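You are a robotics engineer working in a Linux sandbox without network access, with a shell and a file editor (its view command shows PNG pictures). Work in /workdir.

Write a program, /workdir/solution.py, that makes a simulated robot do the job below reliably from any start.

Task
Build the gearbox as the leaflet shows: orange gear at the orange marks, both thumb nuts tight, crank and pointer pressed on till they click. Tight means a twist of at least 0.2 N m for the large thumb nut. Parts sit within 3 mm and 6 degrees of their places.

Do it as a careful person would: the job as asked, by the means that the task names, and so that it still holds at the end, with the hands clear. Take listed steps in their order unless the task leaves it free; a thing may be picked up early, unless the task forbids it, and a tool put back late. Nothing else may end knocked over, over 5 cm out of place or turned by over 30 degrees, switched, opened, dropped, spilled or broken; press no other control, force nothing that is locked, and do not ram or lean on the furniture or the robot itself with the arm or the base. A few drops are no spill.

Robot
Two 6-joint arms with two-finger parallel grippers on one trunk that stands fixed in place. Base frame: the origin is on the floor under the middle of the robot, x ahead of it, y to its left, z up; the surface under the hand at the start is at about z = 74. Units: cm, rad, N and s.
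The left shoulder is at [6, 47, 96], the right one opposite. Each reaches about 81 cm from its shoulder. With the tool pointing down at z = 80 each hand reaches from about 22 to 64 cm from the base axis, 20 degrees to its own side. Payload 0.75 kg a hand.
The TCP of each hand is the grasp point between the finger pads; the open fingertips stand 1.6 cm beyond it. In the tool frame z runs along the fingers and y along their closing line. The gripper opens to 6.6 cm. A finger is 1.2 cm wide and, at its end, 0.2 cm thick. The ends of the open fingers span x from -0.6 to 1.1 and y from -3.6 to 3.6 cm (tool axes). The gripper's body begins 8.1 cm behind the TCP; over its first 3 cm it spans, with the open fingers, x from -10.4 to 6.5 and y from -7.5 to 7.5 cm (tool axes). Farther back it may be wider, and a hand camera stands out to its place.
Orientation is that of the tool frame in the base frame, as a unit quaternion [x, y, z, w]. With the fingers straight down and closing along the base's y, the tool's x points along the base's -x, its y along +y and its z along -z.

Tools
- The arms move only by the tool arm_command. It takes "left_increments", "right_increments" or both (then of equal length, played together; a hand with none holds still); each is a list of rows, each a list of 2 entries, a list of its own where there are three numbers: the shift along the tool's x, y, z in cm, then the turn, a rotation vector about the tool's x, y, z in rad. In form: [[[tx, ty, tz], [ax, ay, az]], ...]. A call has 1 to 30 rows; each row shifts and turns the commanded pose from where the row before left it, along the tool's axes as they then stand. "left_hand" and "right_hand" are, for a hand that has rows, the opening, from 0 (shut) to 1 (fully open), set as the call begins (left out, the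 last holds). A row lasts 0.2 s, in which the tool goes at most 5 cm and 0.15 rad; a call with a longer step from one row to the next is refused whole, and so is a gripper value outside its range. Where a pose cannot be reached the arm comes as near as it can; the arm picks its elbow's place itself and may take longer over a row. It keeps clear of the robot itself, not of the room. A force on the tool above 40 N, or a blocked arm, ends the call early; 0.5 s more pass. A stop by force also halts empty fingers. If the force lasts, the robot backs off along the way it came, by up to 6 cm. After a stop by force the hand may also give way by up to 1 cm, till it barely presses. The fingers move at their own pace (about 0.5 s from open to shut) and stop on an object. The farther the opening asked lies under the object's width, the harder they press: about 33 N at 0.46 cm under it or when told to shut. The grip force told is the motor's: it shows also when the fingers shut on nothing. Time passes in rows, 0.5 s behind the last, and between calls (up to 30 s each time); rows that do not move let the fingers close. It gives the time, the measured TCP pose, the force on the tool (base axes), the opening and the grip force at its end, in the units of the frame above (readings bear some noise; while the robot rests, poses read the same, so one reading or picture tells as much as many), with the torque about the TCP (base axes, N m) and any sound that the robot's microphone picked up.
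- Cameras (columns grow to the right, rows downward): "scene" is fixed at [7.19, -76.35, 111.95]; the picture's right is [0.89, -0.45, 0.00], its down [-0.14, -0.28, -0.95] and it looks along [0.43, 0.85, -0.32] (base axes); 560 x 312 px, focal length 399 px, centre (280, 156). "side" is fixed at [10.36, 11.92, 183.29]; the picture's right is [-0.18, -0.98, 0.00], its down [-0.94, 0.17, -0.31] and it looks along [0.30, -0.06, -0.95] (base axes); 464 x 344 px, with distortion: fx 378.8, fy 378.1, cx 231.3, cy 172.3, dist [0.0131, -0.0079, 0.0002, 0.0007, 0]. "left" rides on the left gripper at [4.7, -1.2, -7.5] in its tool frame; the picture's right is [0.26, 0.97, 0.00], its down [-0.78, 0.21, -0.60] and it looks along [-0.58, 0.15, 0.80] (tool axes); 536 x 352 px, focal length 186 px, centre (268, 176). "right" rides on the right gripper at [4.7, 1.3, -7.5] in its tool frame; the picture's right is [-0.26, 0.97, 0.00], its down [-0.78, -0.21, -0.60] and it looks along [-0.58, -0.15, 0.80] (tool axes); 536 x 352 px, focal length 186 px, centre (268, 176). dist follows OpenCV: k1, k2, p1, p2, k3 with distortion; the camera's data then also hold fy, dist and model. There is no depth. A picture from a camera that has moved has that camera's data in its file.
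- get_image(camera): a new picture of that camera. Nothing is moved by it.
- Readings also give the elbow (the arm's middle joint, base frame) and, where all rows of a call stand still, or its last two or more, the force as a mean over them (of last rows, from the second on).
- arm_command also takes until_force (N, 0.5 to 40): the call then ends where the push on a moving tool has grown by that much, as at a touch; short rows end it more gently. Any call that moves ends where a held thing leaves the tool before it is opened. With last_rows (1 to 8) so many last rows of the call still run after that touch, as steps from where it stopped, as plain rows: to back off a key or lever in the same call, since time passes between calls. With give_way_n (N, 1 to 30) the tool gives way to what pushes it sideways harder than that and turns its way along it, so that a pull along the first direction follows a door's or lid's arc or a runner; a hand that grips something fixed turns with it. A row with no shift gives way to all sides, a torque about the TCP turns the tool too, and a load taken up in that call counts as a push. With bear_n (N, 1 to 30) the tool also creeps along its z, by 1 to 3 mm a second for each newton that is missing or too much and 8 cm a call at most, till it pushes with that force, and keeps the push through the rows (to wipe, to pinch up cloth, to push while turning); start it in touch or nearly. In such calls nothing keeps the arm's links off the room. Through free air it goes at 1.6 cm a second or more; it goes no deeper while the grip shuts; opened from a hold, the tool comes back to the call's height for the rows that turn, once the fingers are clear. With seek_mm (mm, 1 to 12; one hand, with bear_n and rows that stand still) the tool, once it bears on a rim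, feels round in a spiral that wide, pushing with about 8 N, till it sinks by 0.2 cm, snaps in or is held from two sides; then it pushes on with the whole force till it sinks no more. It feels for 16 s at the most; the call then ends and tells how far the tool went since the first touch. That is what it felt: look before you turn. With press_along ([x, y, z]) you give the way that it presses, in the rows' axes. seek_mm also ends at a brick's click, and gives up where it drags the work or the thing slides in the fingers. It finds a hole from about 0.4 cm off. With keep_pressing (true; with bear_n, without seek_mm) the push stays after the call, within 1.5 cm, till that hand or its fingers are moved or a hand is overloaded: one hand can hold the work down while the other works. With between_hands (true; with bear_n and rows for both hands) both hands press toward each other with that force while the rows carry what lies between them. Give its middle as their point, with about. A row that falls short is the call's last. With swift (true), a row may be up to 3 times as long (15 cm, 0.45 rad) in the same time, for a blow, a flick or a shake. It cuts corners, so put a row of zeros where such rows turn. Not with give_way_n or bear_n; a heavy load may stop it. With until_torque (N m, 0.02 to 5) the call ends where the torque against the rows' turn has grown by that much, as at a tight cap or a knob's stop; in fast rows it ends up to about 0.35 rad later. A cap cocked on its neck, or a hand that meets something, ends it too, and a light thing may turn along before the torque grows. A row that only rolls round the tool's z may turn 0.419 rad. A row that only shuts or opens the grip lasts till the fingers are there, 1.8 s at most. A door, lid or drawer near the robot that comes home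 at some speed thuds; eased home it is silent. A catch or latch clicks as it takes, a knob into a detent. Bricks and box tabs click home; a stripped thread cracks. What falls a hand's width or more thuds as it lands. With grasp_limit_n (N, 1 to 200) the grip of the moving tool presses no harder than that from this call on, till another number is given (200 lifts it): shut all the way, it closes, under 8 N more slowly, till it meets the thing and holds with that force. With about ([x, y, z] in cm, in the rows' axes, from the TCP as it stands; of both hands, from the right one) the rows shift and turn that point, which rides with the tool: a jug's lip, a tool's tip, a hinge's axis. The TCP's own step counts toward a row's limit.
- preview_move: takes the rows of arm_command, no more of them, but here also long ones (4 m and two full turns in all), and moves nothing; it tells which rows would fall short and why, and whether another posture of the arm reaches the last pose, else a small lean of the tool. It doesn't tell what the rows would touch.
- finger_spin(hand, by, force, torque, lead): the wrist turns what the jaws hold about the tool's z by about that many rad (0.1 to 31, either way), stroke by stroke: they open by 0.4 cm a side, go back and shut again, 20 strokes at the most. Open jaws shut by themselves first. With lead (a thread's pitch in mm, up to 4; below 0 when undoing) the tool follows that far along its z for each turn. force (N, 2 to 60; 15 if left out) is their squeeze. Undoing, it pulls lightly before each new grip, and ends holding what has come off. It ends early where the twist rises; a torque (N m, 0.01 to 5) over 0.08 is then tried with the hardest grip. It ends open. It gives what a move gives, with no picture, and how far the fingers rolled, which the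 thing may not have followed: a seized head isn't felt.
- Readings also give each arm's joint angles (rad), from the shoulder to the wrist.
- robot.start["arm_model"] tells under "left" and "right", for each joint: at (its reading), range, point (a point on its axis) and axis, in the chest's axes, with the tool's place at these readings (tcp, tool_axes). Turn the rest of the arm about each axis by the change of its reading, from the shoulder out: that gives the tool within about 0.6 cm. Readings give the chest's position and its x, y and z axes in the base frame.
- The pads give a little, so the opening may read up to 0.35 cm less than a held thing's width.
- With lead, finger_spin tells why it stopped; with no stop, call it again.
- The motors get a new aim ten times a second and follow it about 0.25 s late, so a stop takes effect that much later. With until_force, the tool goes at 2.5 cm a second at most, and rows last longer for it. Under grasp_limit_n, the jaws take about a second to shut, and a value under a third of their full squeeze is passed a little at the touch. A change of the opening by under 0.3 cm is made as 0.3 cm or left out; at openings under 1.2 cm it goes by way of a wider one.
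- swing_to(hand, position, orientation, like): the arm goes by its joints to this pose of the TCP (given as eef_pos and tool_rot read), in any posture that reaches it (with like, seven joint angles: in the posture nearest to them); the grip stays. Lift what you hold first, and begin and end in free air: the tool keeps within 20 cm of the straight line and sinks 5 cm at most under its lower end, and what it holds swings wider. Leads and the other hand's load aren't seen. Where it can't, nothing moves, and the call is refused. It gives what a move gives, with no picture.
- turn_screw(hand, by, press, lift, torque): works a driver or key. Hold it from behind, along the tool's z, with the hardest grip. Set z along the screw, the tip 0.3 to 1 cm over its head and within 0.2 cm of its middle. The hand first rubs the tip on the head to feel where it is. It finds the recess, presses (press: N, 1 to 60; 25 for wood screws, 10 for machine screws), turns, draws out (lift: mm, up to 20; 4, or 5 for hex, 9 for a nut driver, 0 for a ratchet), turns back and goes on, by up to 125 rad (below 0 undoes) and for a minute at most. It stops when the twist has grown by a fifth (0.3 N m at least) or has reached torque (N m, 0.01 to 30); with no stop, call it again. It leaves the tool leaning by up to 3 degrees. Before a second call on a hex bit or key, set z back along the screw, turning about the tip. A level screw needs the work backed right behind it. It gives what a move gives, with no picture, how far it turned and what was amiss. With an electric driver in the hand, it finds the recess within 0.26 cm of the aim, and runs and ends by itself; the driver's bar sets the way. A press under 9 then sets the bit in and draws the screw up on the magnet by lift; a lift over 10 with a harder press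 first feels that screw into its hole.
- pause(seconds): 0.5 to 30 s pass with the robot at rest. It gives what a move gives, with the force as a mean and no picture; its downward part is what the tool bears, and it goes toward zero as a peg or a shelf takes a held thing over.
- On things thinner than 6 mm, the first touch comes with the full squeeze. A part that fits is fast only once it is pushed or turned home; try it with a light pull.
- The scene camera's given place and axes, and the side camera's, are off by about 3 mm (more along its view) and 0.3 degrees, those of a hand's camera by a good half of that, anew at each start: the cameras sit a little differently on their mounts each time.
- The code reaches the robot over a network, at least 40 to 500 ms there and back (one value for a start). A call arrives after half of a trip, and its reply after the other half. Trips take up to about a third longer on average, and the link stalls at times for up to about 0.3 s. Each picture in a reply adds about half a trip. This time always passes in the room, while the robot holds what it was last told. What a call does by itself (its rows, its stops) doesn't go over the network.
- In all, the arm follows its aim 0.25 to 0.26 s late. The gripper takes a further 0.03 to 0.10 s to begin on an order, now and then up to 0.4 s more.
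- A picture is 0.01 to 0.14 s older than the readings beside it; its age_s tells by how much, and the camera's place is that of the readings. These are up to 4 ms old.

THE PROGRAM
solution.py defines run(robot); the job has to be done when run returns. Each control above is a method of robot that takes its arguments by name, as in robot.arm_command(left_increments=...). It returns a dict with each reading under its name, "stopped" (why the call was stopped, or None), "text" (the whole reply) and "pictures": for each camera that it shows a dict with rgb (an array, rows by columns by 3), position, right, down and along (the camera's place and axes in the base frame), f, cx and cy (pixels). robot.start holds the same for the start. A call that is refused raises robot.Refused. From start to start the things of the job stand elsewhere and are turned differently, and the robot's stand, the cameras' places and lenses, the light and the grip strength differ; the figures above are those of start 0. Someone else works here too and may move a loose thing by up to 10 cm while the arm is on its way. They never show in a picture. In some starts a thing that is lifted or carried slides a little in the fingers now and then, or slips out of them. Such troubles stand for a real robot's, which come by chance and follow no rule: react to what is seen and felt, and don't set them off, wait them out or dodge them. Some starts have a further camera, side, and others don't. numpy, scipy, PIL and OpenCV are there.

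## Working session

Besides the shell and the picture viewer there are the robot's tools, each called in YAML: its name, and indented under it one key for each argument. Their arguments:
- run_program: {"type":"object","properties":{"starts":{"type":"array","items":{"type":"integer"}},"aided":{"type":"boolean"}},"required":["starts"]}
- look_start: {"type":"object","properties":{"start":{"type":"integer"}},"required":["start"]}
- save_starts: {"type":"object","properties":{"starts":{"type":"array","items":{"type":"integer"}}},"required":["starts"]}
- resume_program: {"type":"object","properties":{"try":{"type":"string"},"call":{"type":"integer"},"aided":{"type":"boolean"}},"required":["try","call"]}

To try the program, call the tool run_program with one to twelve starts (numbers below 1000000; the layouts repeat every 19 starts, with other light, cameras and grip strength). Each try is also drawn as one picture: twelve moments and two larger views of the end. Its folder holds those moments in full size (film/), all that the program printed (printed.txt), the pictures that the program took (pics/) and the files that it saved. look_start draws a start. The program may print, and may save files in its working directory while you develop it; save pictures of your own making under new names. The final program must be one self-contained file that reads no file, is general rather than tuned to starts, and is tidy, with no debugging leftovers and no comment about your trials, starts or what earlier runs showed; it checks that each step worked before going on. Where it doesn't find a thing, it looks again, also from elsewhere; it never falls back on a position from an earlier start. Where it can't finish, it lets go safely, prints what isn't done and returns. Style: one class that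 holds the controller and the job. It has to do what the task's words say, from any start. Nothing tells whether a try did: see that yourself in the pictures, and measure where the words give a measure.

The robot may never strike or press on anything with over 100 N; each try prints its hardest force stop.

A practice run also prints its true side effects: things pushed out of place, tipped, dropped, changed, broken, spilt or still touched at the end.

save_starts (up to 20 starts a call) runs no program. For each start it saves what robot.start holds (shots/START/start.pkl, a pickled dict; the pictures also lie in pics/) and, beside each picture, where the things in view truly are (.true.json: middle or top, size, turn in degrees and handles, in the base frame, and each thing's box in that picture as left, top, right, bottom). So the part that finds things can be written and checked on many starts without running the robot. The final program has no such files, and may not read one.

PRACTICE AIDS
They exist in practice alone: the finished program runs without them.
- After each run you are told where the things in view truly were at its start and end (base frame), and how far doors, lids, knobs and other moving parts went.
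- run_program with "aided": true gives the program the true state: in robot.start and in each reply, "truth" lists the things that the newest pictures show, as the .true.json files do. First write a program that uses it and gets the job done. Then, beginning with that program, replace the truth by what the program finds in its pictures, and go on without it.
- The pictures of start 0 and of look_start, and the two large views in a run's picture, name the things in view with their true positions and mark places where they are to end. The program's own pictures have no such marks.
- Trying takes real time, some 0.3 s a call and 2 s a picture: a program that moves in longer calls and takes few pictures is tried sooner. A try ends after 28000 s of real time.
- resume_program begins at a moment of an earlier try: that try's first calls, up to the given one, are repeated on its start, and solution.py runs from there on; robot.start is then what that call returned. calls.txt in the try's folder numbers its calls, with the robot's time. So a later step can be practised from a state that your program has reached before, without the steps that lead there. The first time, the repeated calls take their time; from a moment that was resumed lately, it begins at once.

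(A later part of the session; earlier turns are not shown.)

View /workdir/view/a.png

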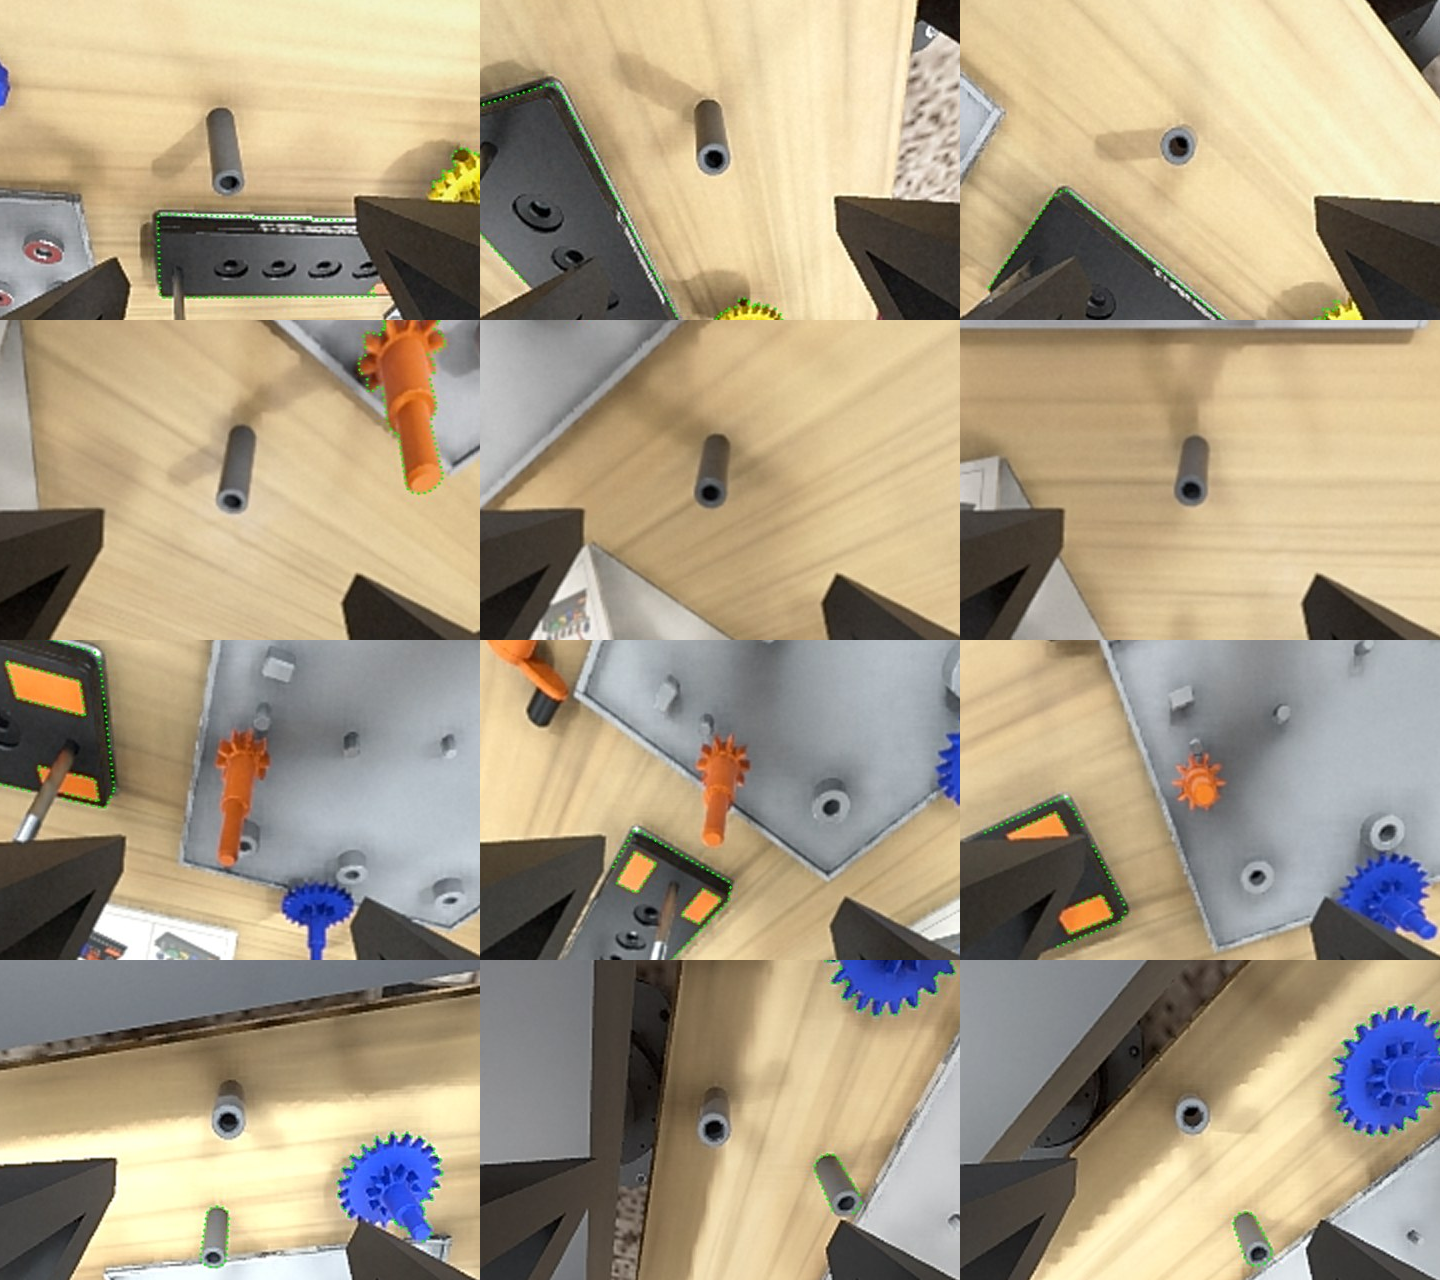

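```bash
cd /workdir && ls && wc -l src/*.py tools/*.py && cat src/a_geo.py src/b_shapes.py
```

```text
pics
runs
shots
solution.py
src
start0
tools
view
   390 src/a_geo.py
   116 src/b_shapes.py
   311 src/c_core.py
   132 src/d_motion.py
   281 src/e_find.py
   113 src/f_plan.py
   164 src/g_hand.py
   153 src/h_job.py
    58 tools/arm.py
     5 tools/build.py
     7 tools/cal9.py
    83 tools/dev.py
    64 tools/exp_all.py
    41 tools/exp_insert.py
   203 tools/geo.py
    71 tools/hooks.py
    25 tools/off.py
    14 tools/ov.py
    15 tools/plot.py
    11 tools/sheet.py
    34 tools/sv.py
    13 tools/t_find.py
    17 tools/t_vote.py
     6 tools/up.py
    77 tools/vis.py
  2404 total
import math
from types import SimpleNamespace as Record

import cv2
import numpy as np
from scipy.linalg import block_diag
from scipy.spatial import ConvexHull
from scipy.spatial.transform import Rotation

cv2.setNumThreads(1)
UP = np.array([0., 0., 1.])
DOWN = np.diag([-1., 1., -1.])
TABLE = 74.


# ---------------------------------------------------------------- frames

def turn(vector):
    """Rotation matrix of a rotation vector."""
    return cv2.Rodrigues(np.asarray(vector, float).reshape(3))[0]


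def turn_vector(rot):
    return Rotation.from_matrix(rot).as_rotvec()


def about_y(angle):
    c, s = math.cos(angle), math.sin(angle)
    return np.array([[c, 0, s], [0, 1, 0], [-s, 0, c]])


def about_z(angle):
    c, s = math.cos(angle), math.sin(angle)
    return np.array([[c, -s, 0], [s, c, 0], [0, 0, 1]])


def aligning(start, end):
    """The shortest rotation that takes one unit vector to another."""
    axis = np.cross(start, end)
    size = np.linalg.norm(axis)
    return turn(axis / size * math.atan2(size, start @ end) if size > 1e-9 else [0, math.pi * (start @ end < 0), 0])


def frame(place=(0, 0, 0), rot=None):
    out = np.eye(4)
    out[:3, 3] = place
    if rot is not None:
        out[:3, :3] = rot
    return out


def inverse(f):
    return frame(-f[:3, :3].T @ f[:3, 3], f[:3, :3].T)


def apply(f, points):
    return np.asarray(points) @ f[:3, :3].T + f[:3, 3]


def shifted(f, by):
    return frame(f[:3, 3] + by, f[:3, :3])


def shifted_all(frames, height):
    return np.array([shifted(f, height * UP) for f in frames])


def spun(f, angle):
    return frame(f[:3, 3], f[:3, :3] @ about_z(angle))


def turned(f, vector, about):
    """A frame turned by a rotation vector about a point."""
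    rot = turn(vector)
    return frame(about + rot @ (f[:3, 3] - about), rot @ f[:3, :3])


def lever(place, rot):
    """Maps a shift and a turn about a place, in the axes rot, to a twist about the origin."""
    return np.block([[rot, np.cross(np.eye(3), place) @ rot], [np.zeros((3, 3)), rot]])


def tilt_of(f):
    return math.acos(min(1., max(-1., f[2, 2])))


def ramp(value, low, high):
    return np.clip((value - low) / (high - low), 0, 1)


def select(record, keep):
    return Record(**{name: value[keep] for name, value in vars(record).items()})


# ---------------------------------------------------------------- arm

UPPER_ARM, ELBOW_BEND, FOREARM, WRIST = math.hypot(30, 6), math.atan2(6, 30), 30., 20.
STRETCH = 59.4
STIFFNESS = np.array([4300., 26500., 22700., 1040., 3700., 1040.])
FRICTION, LOAD_FRICTION = np.array([5.6, 4.4, 2.7, 1.4, 1., 4.7]) / 1000, .43
FINGERTIP = np.array([.36, 0., 1.61])


def links(shoulder, q):
    """The tool's frame, and a point on the axis and the axis of each joint."""
    upper = about_z(q[0]) @ about_y(q[1])
    elbow = shoulder + upper @ [6., 0., 30.]
    fore = upper @ about_y(q[2])
    wrist = elbow + fore[:, 2] * FOREARM
    hand = fore @ about_z(q[3]) @ about_y(q[4])
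    return (frame(wrist + hand[:, 2] * WRIST, hand @ about_z(q[5])),
            np.array([shoulder, shoulder, elbow, wrist, wrist, wrist]),
            np.array([UP, upper[:, 1], upper[:, 1], fore[:, 2], hand[:, 1], hand[:, 2]]))


def joints_for(shoulder, pose, stretch=UPPER_ARM + FOREARM - 1e-6):
    """Joint angles for one or many tool poses, with the wrist drawn in where it is too far, and the wrist's distance."""
    x, y, z = np.moveaxis(pose[..., :3, 3] - WRIST * pose[..., :3, 2] - shoulder, -1, 0)
    distance = np.sqrt(x ** 2 + y ** 2 + z ** 2)
    drawn = np.minimum(distance, stretch)
    bend = np.arccos(np.clip((drawn ** 2 - UPPER_ARM ** 2 - FOREARM ** 2) / (2 * UPPER_ARM * FOREARM), -1, 1))
    lean = np.arccos(np.clip(z / drawn, -1, 1)) - np.arctan2(FOREARM * np.sin(bend), UPPER_ARM + FOREARM * np.cos(bend))
    heading = np.arctan2(y, x)
    c, s, cos, sin = (f(angle)[..., None] for angle in (heading, lean + bend) for f in (np.cos, np.sin))
    outward, across = c * pose[..., 0, :3] + s * pose[..., 1, :3], c * pose[..., 1, :3] - s * pose[..., 0, :3]
    under, along = cos * outward - sin * pose[..., 2, :3], sin * outward + cos * pose[..., 2, :3]
    return np.stack([heading, lean - ELBOW_BEND, bend + ELBOW_BEND, np.arctan2(across[..., 2], under[..., 2]),
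                     np.arccos(np.clip(along[..., 2], -1, 1)), np.arctan2(along[..., 1], -along[..., 0])], -1), distance


def sag(shoulder, q, push):
    """How far the arm's weight and a push of the fingertips bend each joint away from its command."""
    tool, points, axes = links(shoulder, q)
    torque = np.zeros((6, 3))
    for point, force, carriers in ((points[2], -7.4 * UP, 2), (points[3], -8 * UP, 3), (apply(tool, FINGERTIP), -.5 * UP - push, 6)):
        torque[:carriers] += np.cross(point - points[:carriers], force)
    return (torque * axes).sum(1) / STIFFNESS


def leaning(heading, tilt):
    """The tool's orientation with level closing line, the fingers leaning toward a heading."""
    return about_z(heading) @ about_y(-tilt) @ DOWN


# ---------------------------------------------------------------- solids

def ring(radius, centre=(0, 0), count=24):
    angle = np.arange(count) * 2 * np.pi / count
    radius = radius * (1 + np.pi ** 2 / (3 * count ** 2))
    return np.add(centre, radius * np.c_[np.cos(angle), np.sin(angle)])


def rectangle(left, right, near, far):
    return np.array([[left, near], [right, near], [right, far], [left, far]], float)


def rounded(half_length, half_width, radius):
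    """A rectangle with round corners and further points along its long sides."""
    corner = ring(radius, count=16)
    corners = corner + np.sign(corner + 1e-9) * [half_length - radius, half_width - radius]
    sides = [[x, y] for x in np.linspace(-.8, .8, 9) * half_length for y in (-half_width, half_width)]
    return np.vstack([corners, sides])


def solid(colour, *layers, sign=1, sigma=1., shows=None):
    """Convex hull of outlines, each given as (points, height); a single one is a flat patch.

    Its edge is looked for in the map of its colour (sign -1: it has less of it than what lies around),
    and trusted to sigma, one number or one for each layer. A patch with less of it may show another colour.
    """
    points = np.vstack([np.c_[outline, np.full(len(outline), z)] for outline, z in layers])
    sigmas = np.repeat(np.broadcast_to(sigma, len(layers)), [len(outline) for outline, _ in layers])
    flat = len(layers) == 1
    planes = None if flat else np.unique(ConvexHull(points).equations.round(4), axis=0)
    return Record(points=points, planes=planes, colour=colour, sign=sign, sigmas=sigmas, flat=flat,
                  shows=colour if sign > 0 else shows)


def cylinder(colour, radius, low, high, centre=(0, 0), chamfer=0., count=24, **more):
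    layers = [(ring(radius, centre, count), low + chamfer), (ring(radius, centre, count), high - chamfer)]
    layers += [(ring(radius - chamfer, centre, count), z) for z in (low, high) if chamfer]
    return solid(colour, *layers, **more)


def prism(colour, outline, low, high, **more):
    return solid(colour, (outline, low), (outline, high), **more)


def depth_in(part, points):
    """How far the points lie outside a solid, at the least; below zero inside."""
    return (points @ part.planes[:, :3].T + part.planes[:, 3]).max(1)


def cloud(solids, spacing):
    """Points spread over the surfaces of solids."""
    found = []
    for part in solids:
        for a, b, c in part.points[ConvexHull(part.points).simplices]:
            count = int(max(np.linalg.norm(b - a), np.linalg.norm(c - a), np.linalg.norm(c - b)) / spacing * 1.5) + 1
            u, v = np.array([(i, j) for i in range(count + 1) for j in range(count + 1 - i)]).T / count
            found.append(a + np.outer(u, b - a) + np.outer(v, c - a))
    found = np.vstack(found)
    found = found[np.argsort(-np.linalg.norm(found - found.mean(0), axis=1))]
    return found[np.unique(np.round(found / spacing), axis=0, return_index=True)[1]]


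def hidden(solids, eye, points, margin):
    """Which of the points lie behind one of the solids, seen from the eye (all in the solids' frame)."""
    out = np.zeros(len(points), bool)
    rays = points - eye
    for part in solids:
        slope = rays @ part.planes[:, :3].T + 1e-12
        cross = (margin - part.planes[:, 3] - part.planes[:, :3] @ eye) / slope
        enter = np.where(slope < 0, cross, 0).max(1)
        out |= (enter < np.minimum(np.where(slope > 0, cross, 1).min(1), .975)) & (enter > 0)
    return out


# ---------------------------------------------------------------- pictures

WOOD = np.array([210., 181., 131.])
REDNESS = np.array([1, -.5, -.5])
COLOURS = (None, 'orange', 'yellow', 'green', 'blue', 'red', 'seal', 'dark', 'white')


def wood_gain(rgb):
    """Gains per channel that bring the table top in a picture to its standard colour."""
    pixels = rgb[::3, ::3].reshape(-1, 3).astype(float) + 4
    x, y = np.log(pixels[:, 0] / pixels[:, 1]), np.log(pixels[:, 1] / pixels[:, 2])
    wood = (x > .03) & (x < .35) & (y > .18) & (y < .6) & (pixels[:, 0] > 110) & (pixels[:, 0] < 256)
    return (WOOD + 4) / np.median(pixels[wood], axis=0) if wood.sum() > 400 else None


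def colour_maps(rgb):
    """For each colour a picture that is higher on things of that colour than around them."""
    r, g, b = cv2.split(cv2.log(cv2.GaussianBlur(rgb, (0, 0), .8) + 6))
    x, y = r - g, g - b
    lit = ramp(np.maximum(r, np.maximum(g, b)), 3.3, 3.7)
    return {
        'orange': lit * ramp(x, .25, .5) * ramp(y - .35 * x, .1, .3),
        'yellow': lit * ramp(y, .5, .85) * ramp(x, .42, .3) * ramp(x, -.35, -.2),
        'green': lit * ramp(x, -.08, -.45) * ramp(y, -.15, .05),
        'blue': lit * ramp(y, -.15, -.6) * ramp(x, .25, .1),
        'red': lit * ramp(x, .35, .75) * ramp(y - .35 * x, .15, -.05) * ramp(y, -.3, -.18),
        'seal': lit * ramp(x - np.abs(y), .03, .3),
        'dark': -1.2 * r,
        'white': 2.5 * b,
    }


def colour_masks(view):
    """For each colour, and for wood and for pale grey, the pixels that have it, by one or more thresholds."""
    r, g, b = cv2.split(cv2.GaussianBlur(view.rgb, (0, 0), .8) + 6)
    x, y = np.log(r / g), np.log(g / b)
    grey = (np.hypot(x, y) < .22) | (np.maximum(r, np.maximum(g, b)) < 45)
    masks = {colour: [view.maps[colour] > .5] for colour in COLOURS[1:6]}
    masks['seal'] = [view.maps['seal'] > level for level in (.5, .2)]
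    masks['dark'] = [grey & (g < level) for level in (105, 130, 80)]
    masks['white'] = [grey & (b > level) for level in (222, 200, 240)]
    masks['wood'] = [(np.abs(x - .145) < .1) & (np.abs(y - .33) < .15) & (r > 80)]
    masks['pale'] = [(np.hypot(x, y - .03) < .15) & (g > 115)]
    return masks


def project(view, points):
    """Pixels of points that are given in the camera's frame."""
    return view.f * points[:, :2] / np.maximum(points[:, 2:], .05) + view.centre


def pick(picture, pixels, outside=None):
    pixels = pixels.astype(np.float32)
    border = cv2.BORDER_REPLICATE if outside is None else cv2.BORDER_CONSTANT
    return cv2.remap(picture, pixels[..., 0], pixels[..., 1], cv2.INTER_LINEAR, borderMode=border, borderValue=outside or 0)


def hull(view, points):
    """The corners of a convex thing's outline: their numbers and their pixels."""
    ahead = np.flatnonzero(points[:, 2] > .8)
    if len(ahead) < 3:
        return ahead[:0], np.zeros((0, 2))
    pixels = project(view, points[ahead])
    order = cv2.convexHull(pixels.astype(np.float32), returnPoints=False)[:, 0]
    return ahead[order], pixels[order]


def fill(mask, pixels, value=255):
    if len(pixels) > 2:
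        cv2.fillConvexPoly(mask, np.round(np.clip(pixels, -2e4, 2e4) * 8).astype(np.int32), value, shift=3)


def paint(view, solids, to_camera, size, corner=0., zoom=1.):
    """Draws solids into a window of the picture; each pixel holds the number of its colour."""
    out = np.zeros(size, np.uint8)
    placed = [(part, apply(to_camera, part.points)) for part in solids]
    for part, seen in sorted(placed, key=lambda item: 0 if item[0].flat else -np.linalg.norm(item[1].mean(0))):
        if not (part.flat and to_camera[:3, 2] @ seen[0] > 0):
            fill(out, (hull(view, seen)[1] - corner + .5) * zoom - .5, COLOURS.index(part.shows))
    return out


def middle_of(mask):
    moments = cv2.moments(mask.astype(np.float32))
    return np.array([moments['m10'], moments['m01']]) / (moments['m00'] + 1e-9)


def grown(mask, pixels):
    return cv2.dilate(mask.astype(np.uint8), np.ones((2 * pixels + 1,) * 2, np.uint8)) > 0


def filled(mask, convex):
    """A patch without its holes, or its convex hull."""
    contours = cv2.findContours(mask.astype(np.uint8), cv2.RETR_EXTERNAL, cv2.CHAIN_APPROX_SIMPLE)[0]
    contours = [cv2.convexHull(np.vstack(contours))] if convex else contours
    return cv2.drawContours(np.zeros(mask.shape, np.uint8), contours, -1, 1, -1) > 0


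def climb(score, pose, moves, sizes=(1, .5, .25)):
    """Tries the moves, each a function of a pose and a size, for as long as they raise the score."""
    best = score(pose)
    for size in sizes:
        for _ in range(5):
            before = best
            for move in moves:
                for sign in (1, -1):
                    trial = move(pose, sign * size)
                    value = score(trial)
                    if value > best:
                        best, pose = value, trial
                        break
            if best < before + .003:
                break
    return best, pose


def outline(view, solids, to_camera, step=3.):
    """Points on the outline of a thing, in its own frame, with their normals in the picture."""
    shapes, filled, rows = [], {}, []
    for part in solids:
        seen = apply(to_camera, part.points)
        order, pixels = hull(view, seen)
        if len(order) > 2 and not (part.flat and to_camera[:3, 2] @ seen[0] > 0):
            shapes.append((part, order, pixels, seen[:, 2]))
            if not part.flat:
                fill(filled.setdefault(part.colour, np.zeros(view.free.shape, np.uint8)), pixels)
    for part, order, pixels, depth in shapes:
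        after = np.roll(order, -1)
        side = np.roll(pixels, -1, 0) - pixels
        length = np.hypot(*side.T) + 1e-9
        ends = np.cumsum(length)
        at = np.arange(step / 2, min(ends[-1], 6000), step)
        k = np.searchsorted(ends, at)
        share = 1 - (ends[k] - at) / length[k]
        first, second = order[k], after[k]
        weight = share * depth[first] / (share * depth[first] + (1 - share) * depth[second])
        pixel = pixels[k] + share[:, None] * side[k]
        normal = side[k][:, ::-1] * [1, -1] / length[k][:, None]
        sigma = np.maximum(part.sigmas[first], part.sigmas[second])
        keep = (pixel > 3).all(1) & (pixel < np.array(view.free.shape[::-1]) - 4).all(1) & np.isfinite(sigma)
        if keep.any():
            keep &= pick(view.free, pixel[None])[0] > 200
            if not part.flat:
                keep &= pick(filled[part.colour], (pixel + 1.8 * normal)[None])[0] < 100
            points = part.points[first] + weight[:, None] * (part.points[second] - part.points[first])
            rows.append((points[keep], part.sign * normal[keep], np.full(keep.sum(), part.colour), sigma[keep]))
    rows.append((np.zeros((0, 3)), np.zeros((0, 2)), np.zeros(0, str), np.zeros(0)))
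    return Record(**dict(zip(('points', 'normals', 'colours', 'sigmas'), map(np.concatenate, zip(*rows)))))


def find_edges(view, pixels, normals, colours, reach):
    """How far along its normal each point's edge lies, and how clear it is."""
    offsets = np.arange(-reach - 4, reach + 5.)
    lines = pixels[:, None] + offsets[None, :, None] * normals[:, None]
    level = np.zeros(lines.shape[:2], np.float32)
    for colour in set(colours):
        mine = colours == colour
        level[mine] = pick(view.maps[colour], lines[mine])
    score = (level[:, 2:-6] + level[:, 3:-5] - level[:, 5:-3] - level[:, 6:-2]) / 2
    free = pick(view.free, lines) > 200
    score = (np.minimum(score, .6) + .05 * score) * (free[:, 4:-4] & free[:, 2:-6] & free[:, 6:-2])
    best = np.argmax(score * np.exp(-.5 * (offsets[4:-4] / reach) ** 2), 1)
    clear, coarse = score[np.arange(len(pixels)), best], offsets[4:-4][best]
    fine = np.arange(-3, 3.1, .5)
    lines = pixels[:, None] + (coarse[:, None] + fine)[..., None] * normals[:, None]
    along = normals[:, None, ::-1] * [.7, -.7]
    rgb = pick(view.rgb, lines + along) + pick(view.rgb, lines - along)
    change = rgb[:, 1:4].sum(1) - rgb[:, -4:-1].sum(1)
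    change[colours == 'seal'] = REDNESS
    slope = np.maximum(np.einsum('nkc,nc->nk', rgb[:, :-2] - rgb[:, 2:], change), 0)
    slope = np.maximum(slope - .5 * slope.max(1, keepdims=True), 0) + 1e-9
    return coarse + slope @ fine[1:-1] / slope.sum(1), clear


# ---------------------------------------------------------------- the gripper and the parts

WIDEST = 6.6
TIP_HALF = .49
DECK = 2.15
POCKETS = (-6., -2., 2., 6.)
STUDS = (-10.2, 10.2)
STUD_TOP = 9.9
LEAFLET, LEAFLET_LEAN = (42., 29.7), .42
TILTS = np.radians([0, 8, 15, 22, 29, 36, 42, 47, 52])
ANY_TILTS = np.r_[TILTS, np.radians([60, 70, 80, 95, 110, -25, -45, -60, -75, -95])]


def finger(side, opening):
    """The solids of a finger: its tapering end, its bow and its root."""
    def section(left, right, inner, outer, z):
        return rectangle(left, right, side * (opening / 2 + inner), side * (opening / 2 + outer)), z
    return [solid('dark', section(-.13, .85, 0, .19, 1.61), section(-2.2, 2.12, .54, 2.73, -4.5)),
            solid('dark', section(-2.2, 2.4, .1, 2.7, -4.5), section(-2.2, 3.2, .1, 2.9, -5.5),
                  section(-2.2, 2.6, .1, 3., -6.5)),
            solid('dark', section(-2.2, 2.6, .1, 3., -6.3), section(-2.2, 2.2, .1, 4.2, -8.1))]


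HAND_BODY = [prism(None, rectangle(-3.5, 3.5, -7.5, 7.5), -12., -8.1),
             prism(None, rectangle(-10.4, -3, -2.6, 2.6), -14., -8.1),
             prism(None, rectangle(2.9, 6.5, -3.1, 3.1), -11., -6.5),
             cylinder(None, 4.2, -22., -12., count=8)]


def grips(points, width, headings=(0.,), tilts=TILTS, cost=0.):
    """Tool frames in a part's frame, with the lowest corner of the fingertips at the level of a point."""
    found = []
    for point in points:
        for heading in headings:
            for tilt in tilts:
                rot = leaning(heading, tilt)
                along = np.clip(tilt, -.33, .33)
                place = point + UP * (TIP_HALF - abs(along)) * abs(math.sin(tilt)) - rot @ (FINGERTIP + [along, 0, 0])
                found.append(Record(frame=frame(place, rot), width=width, tilt=tilt, cost=cost))
    return found


def shape(colour, edges, bulk, holds=(), rests=(), symmetry=0, teeth=None, stable=(0,), regrip=2.5, looks=None, level=.2):
    """A kind of part. Symmetry counts its like positions about z (0: round); rests are ways it can lie."""
    points = np.vstack([part.points for part in bulk])
    centre = (points.min(0) + points.max(0)) / 2
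    rests = [aligning(np.array(down) / np.linalg.norm(down), -UP) for down in [-UP, *rests]]
    return Record(colour=colour, edges=edges, bulk=bulk, grips=list(holds), symmetry=symmetry, teeth=teeth,
                  rests=rests, stable=[rests[k] for k in stable], regrip=regrip,
                  looks=looks or [part for part in edges if part.shows], level=TABLE + level, points=points, cloud=cloud(bulk, .8), centre=centre,
                  radius=np.linalg.norm(points - centre, axis=1).max())


def gear_shape(colour, count, low, height, pinion):
    pitch, high = count / 8, low + .78
    core = [cylinder(colour, .472, 0, height, chamfer=.09, count=16), cylinder(colour, .736, 1.6, 5.95, count=16)]
    if pinion:
        core.append(cylinder(colour, 1.45, high, high + 1.05, count=16, sigma=np.inf))
    tooth = np.array([(pitch + r, side * w) for r, w in ((-.4, .18), (0, .13), (.22, .06)) for side in (-1, 1)])
    teeth = [prism(colour, tooth @ about_z(2 * np.pi * k / count)[:2, :2], low, high) for k in range(count)]
    lying = [(low + .1, 0, -pitch + .2), (height - high, 0, pitch - .2)]
    return shape(colour, core + [cylinder(colour, pitch - .31, low, high)] + teeth,
                 core + [cylinder(colour, pitch + .1, low, high, count=16)],
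                 grips([(0, 0, height - 1.4)], .95, tilts=ANY_TILTS), lying, stable=[2 if count < 12 else 1],
                 teeth=Record(count=count, radius=pitch + .05, level=(low + high) / 2),
                 looks=core + [cylinder(colour, pitch + .03, low, high, count=16)])


def base_shape():
    block = solid('dark', (rounded(11.7, 4.18, .4), DECK), (rounded(11.75, 4.26, .4), .45), sigma=(1, 4))
    marks = [solid('dark', (rectangle(-11.22, -7.8, side * 1.98, side * 3.66), DECK), sign=-1, shows='orange')
             for side in (-1, 1)]
    studs = [cylinder(None, .42, DECK, STUD_TOP, (x, 0), count=8) for x in STUDS]
    return shape('dark', [block] + marks, [prism('dark', rectangle(-11.7, 11.7, -4.2, 4.2), .1, DECK)] + studs, symmetry=1, level=.1)


def bearing_shape():
    seal = [solid('seal', (ring(1.13), .8)), solid('seal', (ring(.67), .8), sign=-1)]
    return shape('seal', seal, [cylinder(None, 1.3, 0, .8, count=12)], grips([(0, 0, .5)], 2.6), level=.7)


def sleeve_shape():
    body = [cylinder('dark', .79, 0, 5, chamfer=.05)]
    return shape('dark', body, [cylinder('dark', .79, 0, 5, count=12)], grips([(0, 0, 3.3)], 1.6, tilts=ANY_TILTS), [(1, 0, 0)])


def bridge_shape():
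    holes = [(ring(1.33, (x, 0)), 1.) for x in POCKETS] + [(ring(.44, (x, 0)), 1.) for x in STUDS]
    edges = [solid('white', (rounded(11.62, 1.81, .43), 1.))] + [solid('white', hole, sign=-1, sigma=2) for hole in holes]
    return shape('white', edges, [prism('white', rectangle(-11.6, 11.6, -1.8, 1.8), 0, 1)],
                 grips([(0, 0, .1)], 3.6, tilts=TILTS[:7]) + grips([(-4, 0, .1), (4, 0, .1)], 3.6, tilts=TILTS[:6], cost=3),
                 symmetry=2, level=1.1)


def nut_shape():
    body = cylinder('blue', 1.31, 0, 1.3, chamfer=.08, sigma=1.5)
    return shape('blue', [body, solid('blue', (ring(.55), 1.3), sign=-1)], [cylinder('blue', 1.31, 0, 1.3, count=12)],
                 grips([(0, 0, .3)], 2.65), [(1, 0, 0)])


def crank_shape():
    arm = np.vstack([ring(.68, count=16), ring(.68, (2.41, 0), 16)])
    parts = [cylinder('orange', .945, 0, 1.6, chamfer=.05), prism('orange', arm, 1.15, 1.57),
             cylinder('dark', .63, 1.57, 3.73, (2.41, 0), chamfer=.06)]
    sides = [(-.13, side, .08) for side in (-1, 1)]
    holds = grips([(0, 0, .4)], 1.9, (0, np.pi), TILTS[:6])
    holds += grips([(1.06, 0, .8)], 4.05, (np.pi / 2, -np.pi / 2), np.r_[TILTS, -TILTS[6:]])
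    return shape('orange', parts, parts, holds, sides + [(1.15, 0, -2.15), (-2.13, 0, 2.7)], symmetry=1)


def pointer_shape():
    parts = [cylinder('red', .937, 0, 1.58, chamfer=.04), prism('red', np.vstack([ring(.937), [2.57, 0]]), 1.2, 1.58)]
    holds = grips([(0, 0, .45)], 1.9, np.radians([0, 20, -20, 180, 160, 200]))
    return shape('red', parts, parts, holds, [(0, 0, 1), (1.2, 0, -1.63), (.36, .93, 0), (.36, -.93, 0)], symmetry=1)
```

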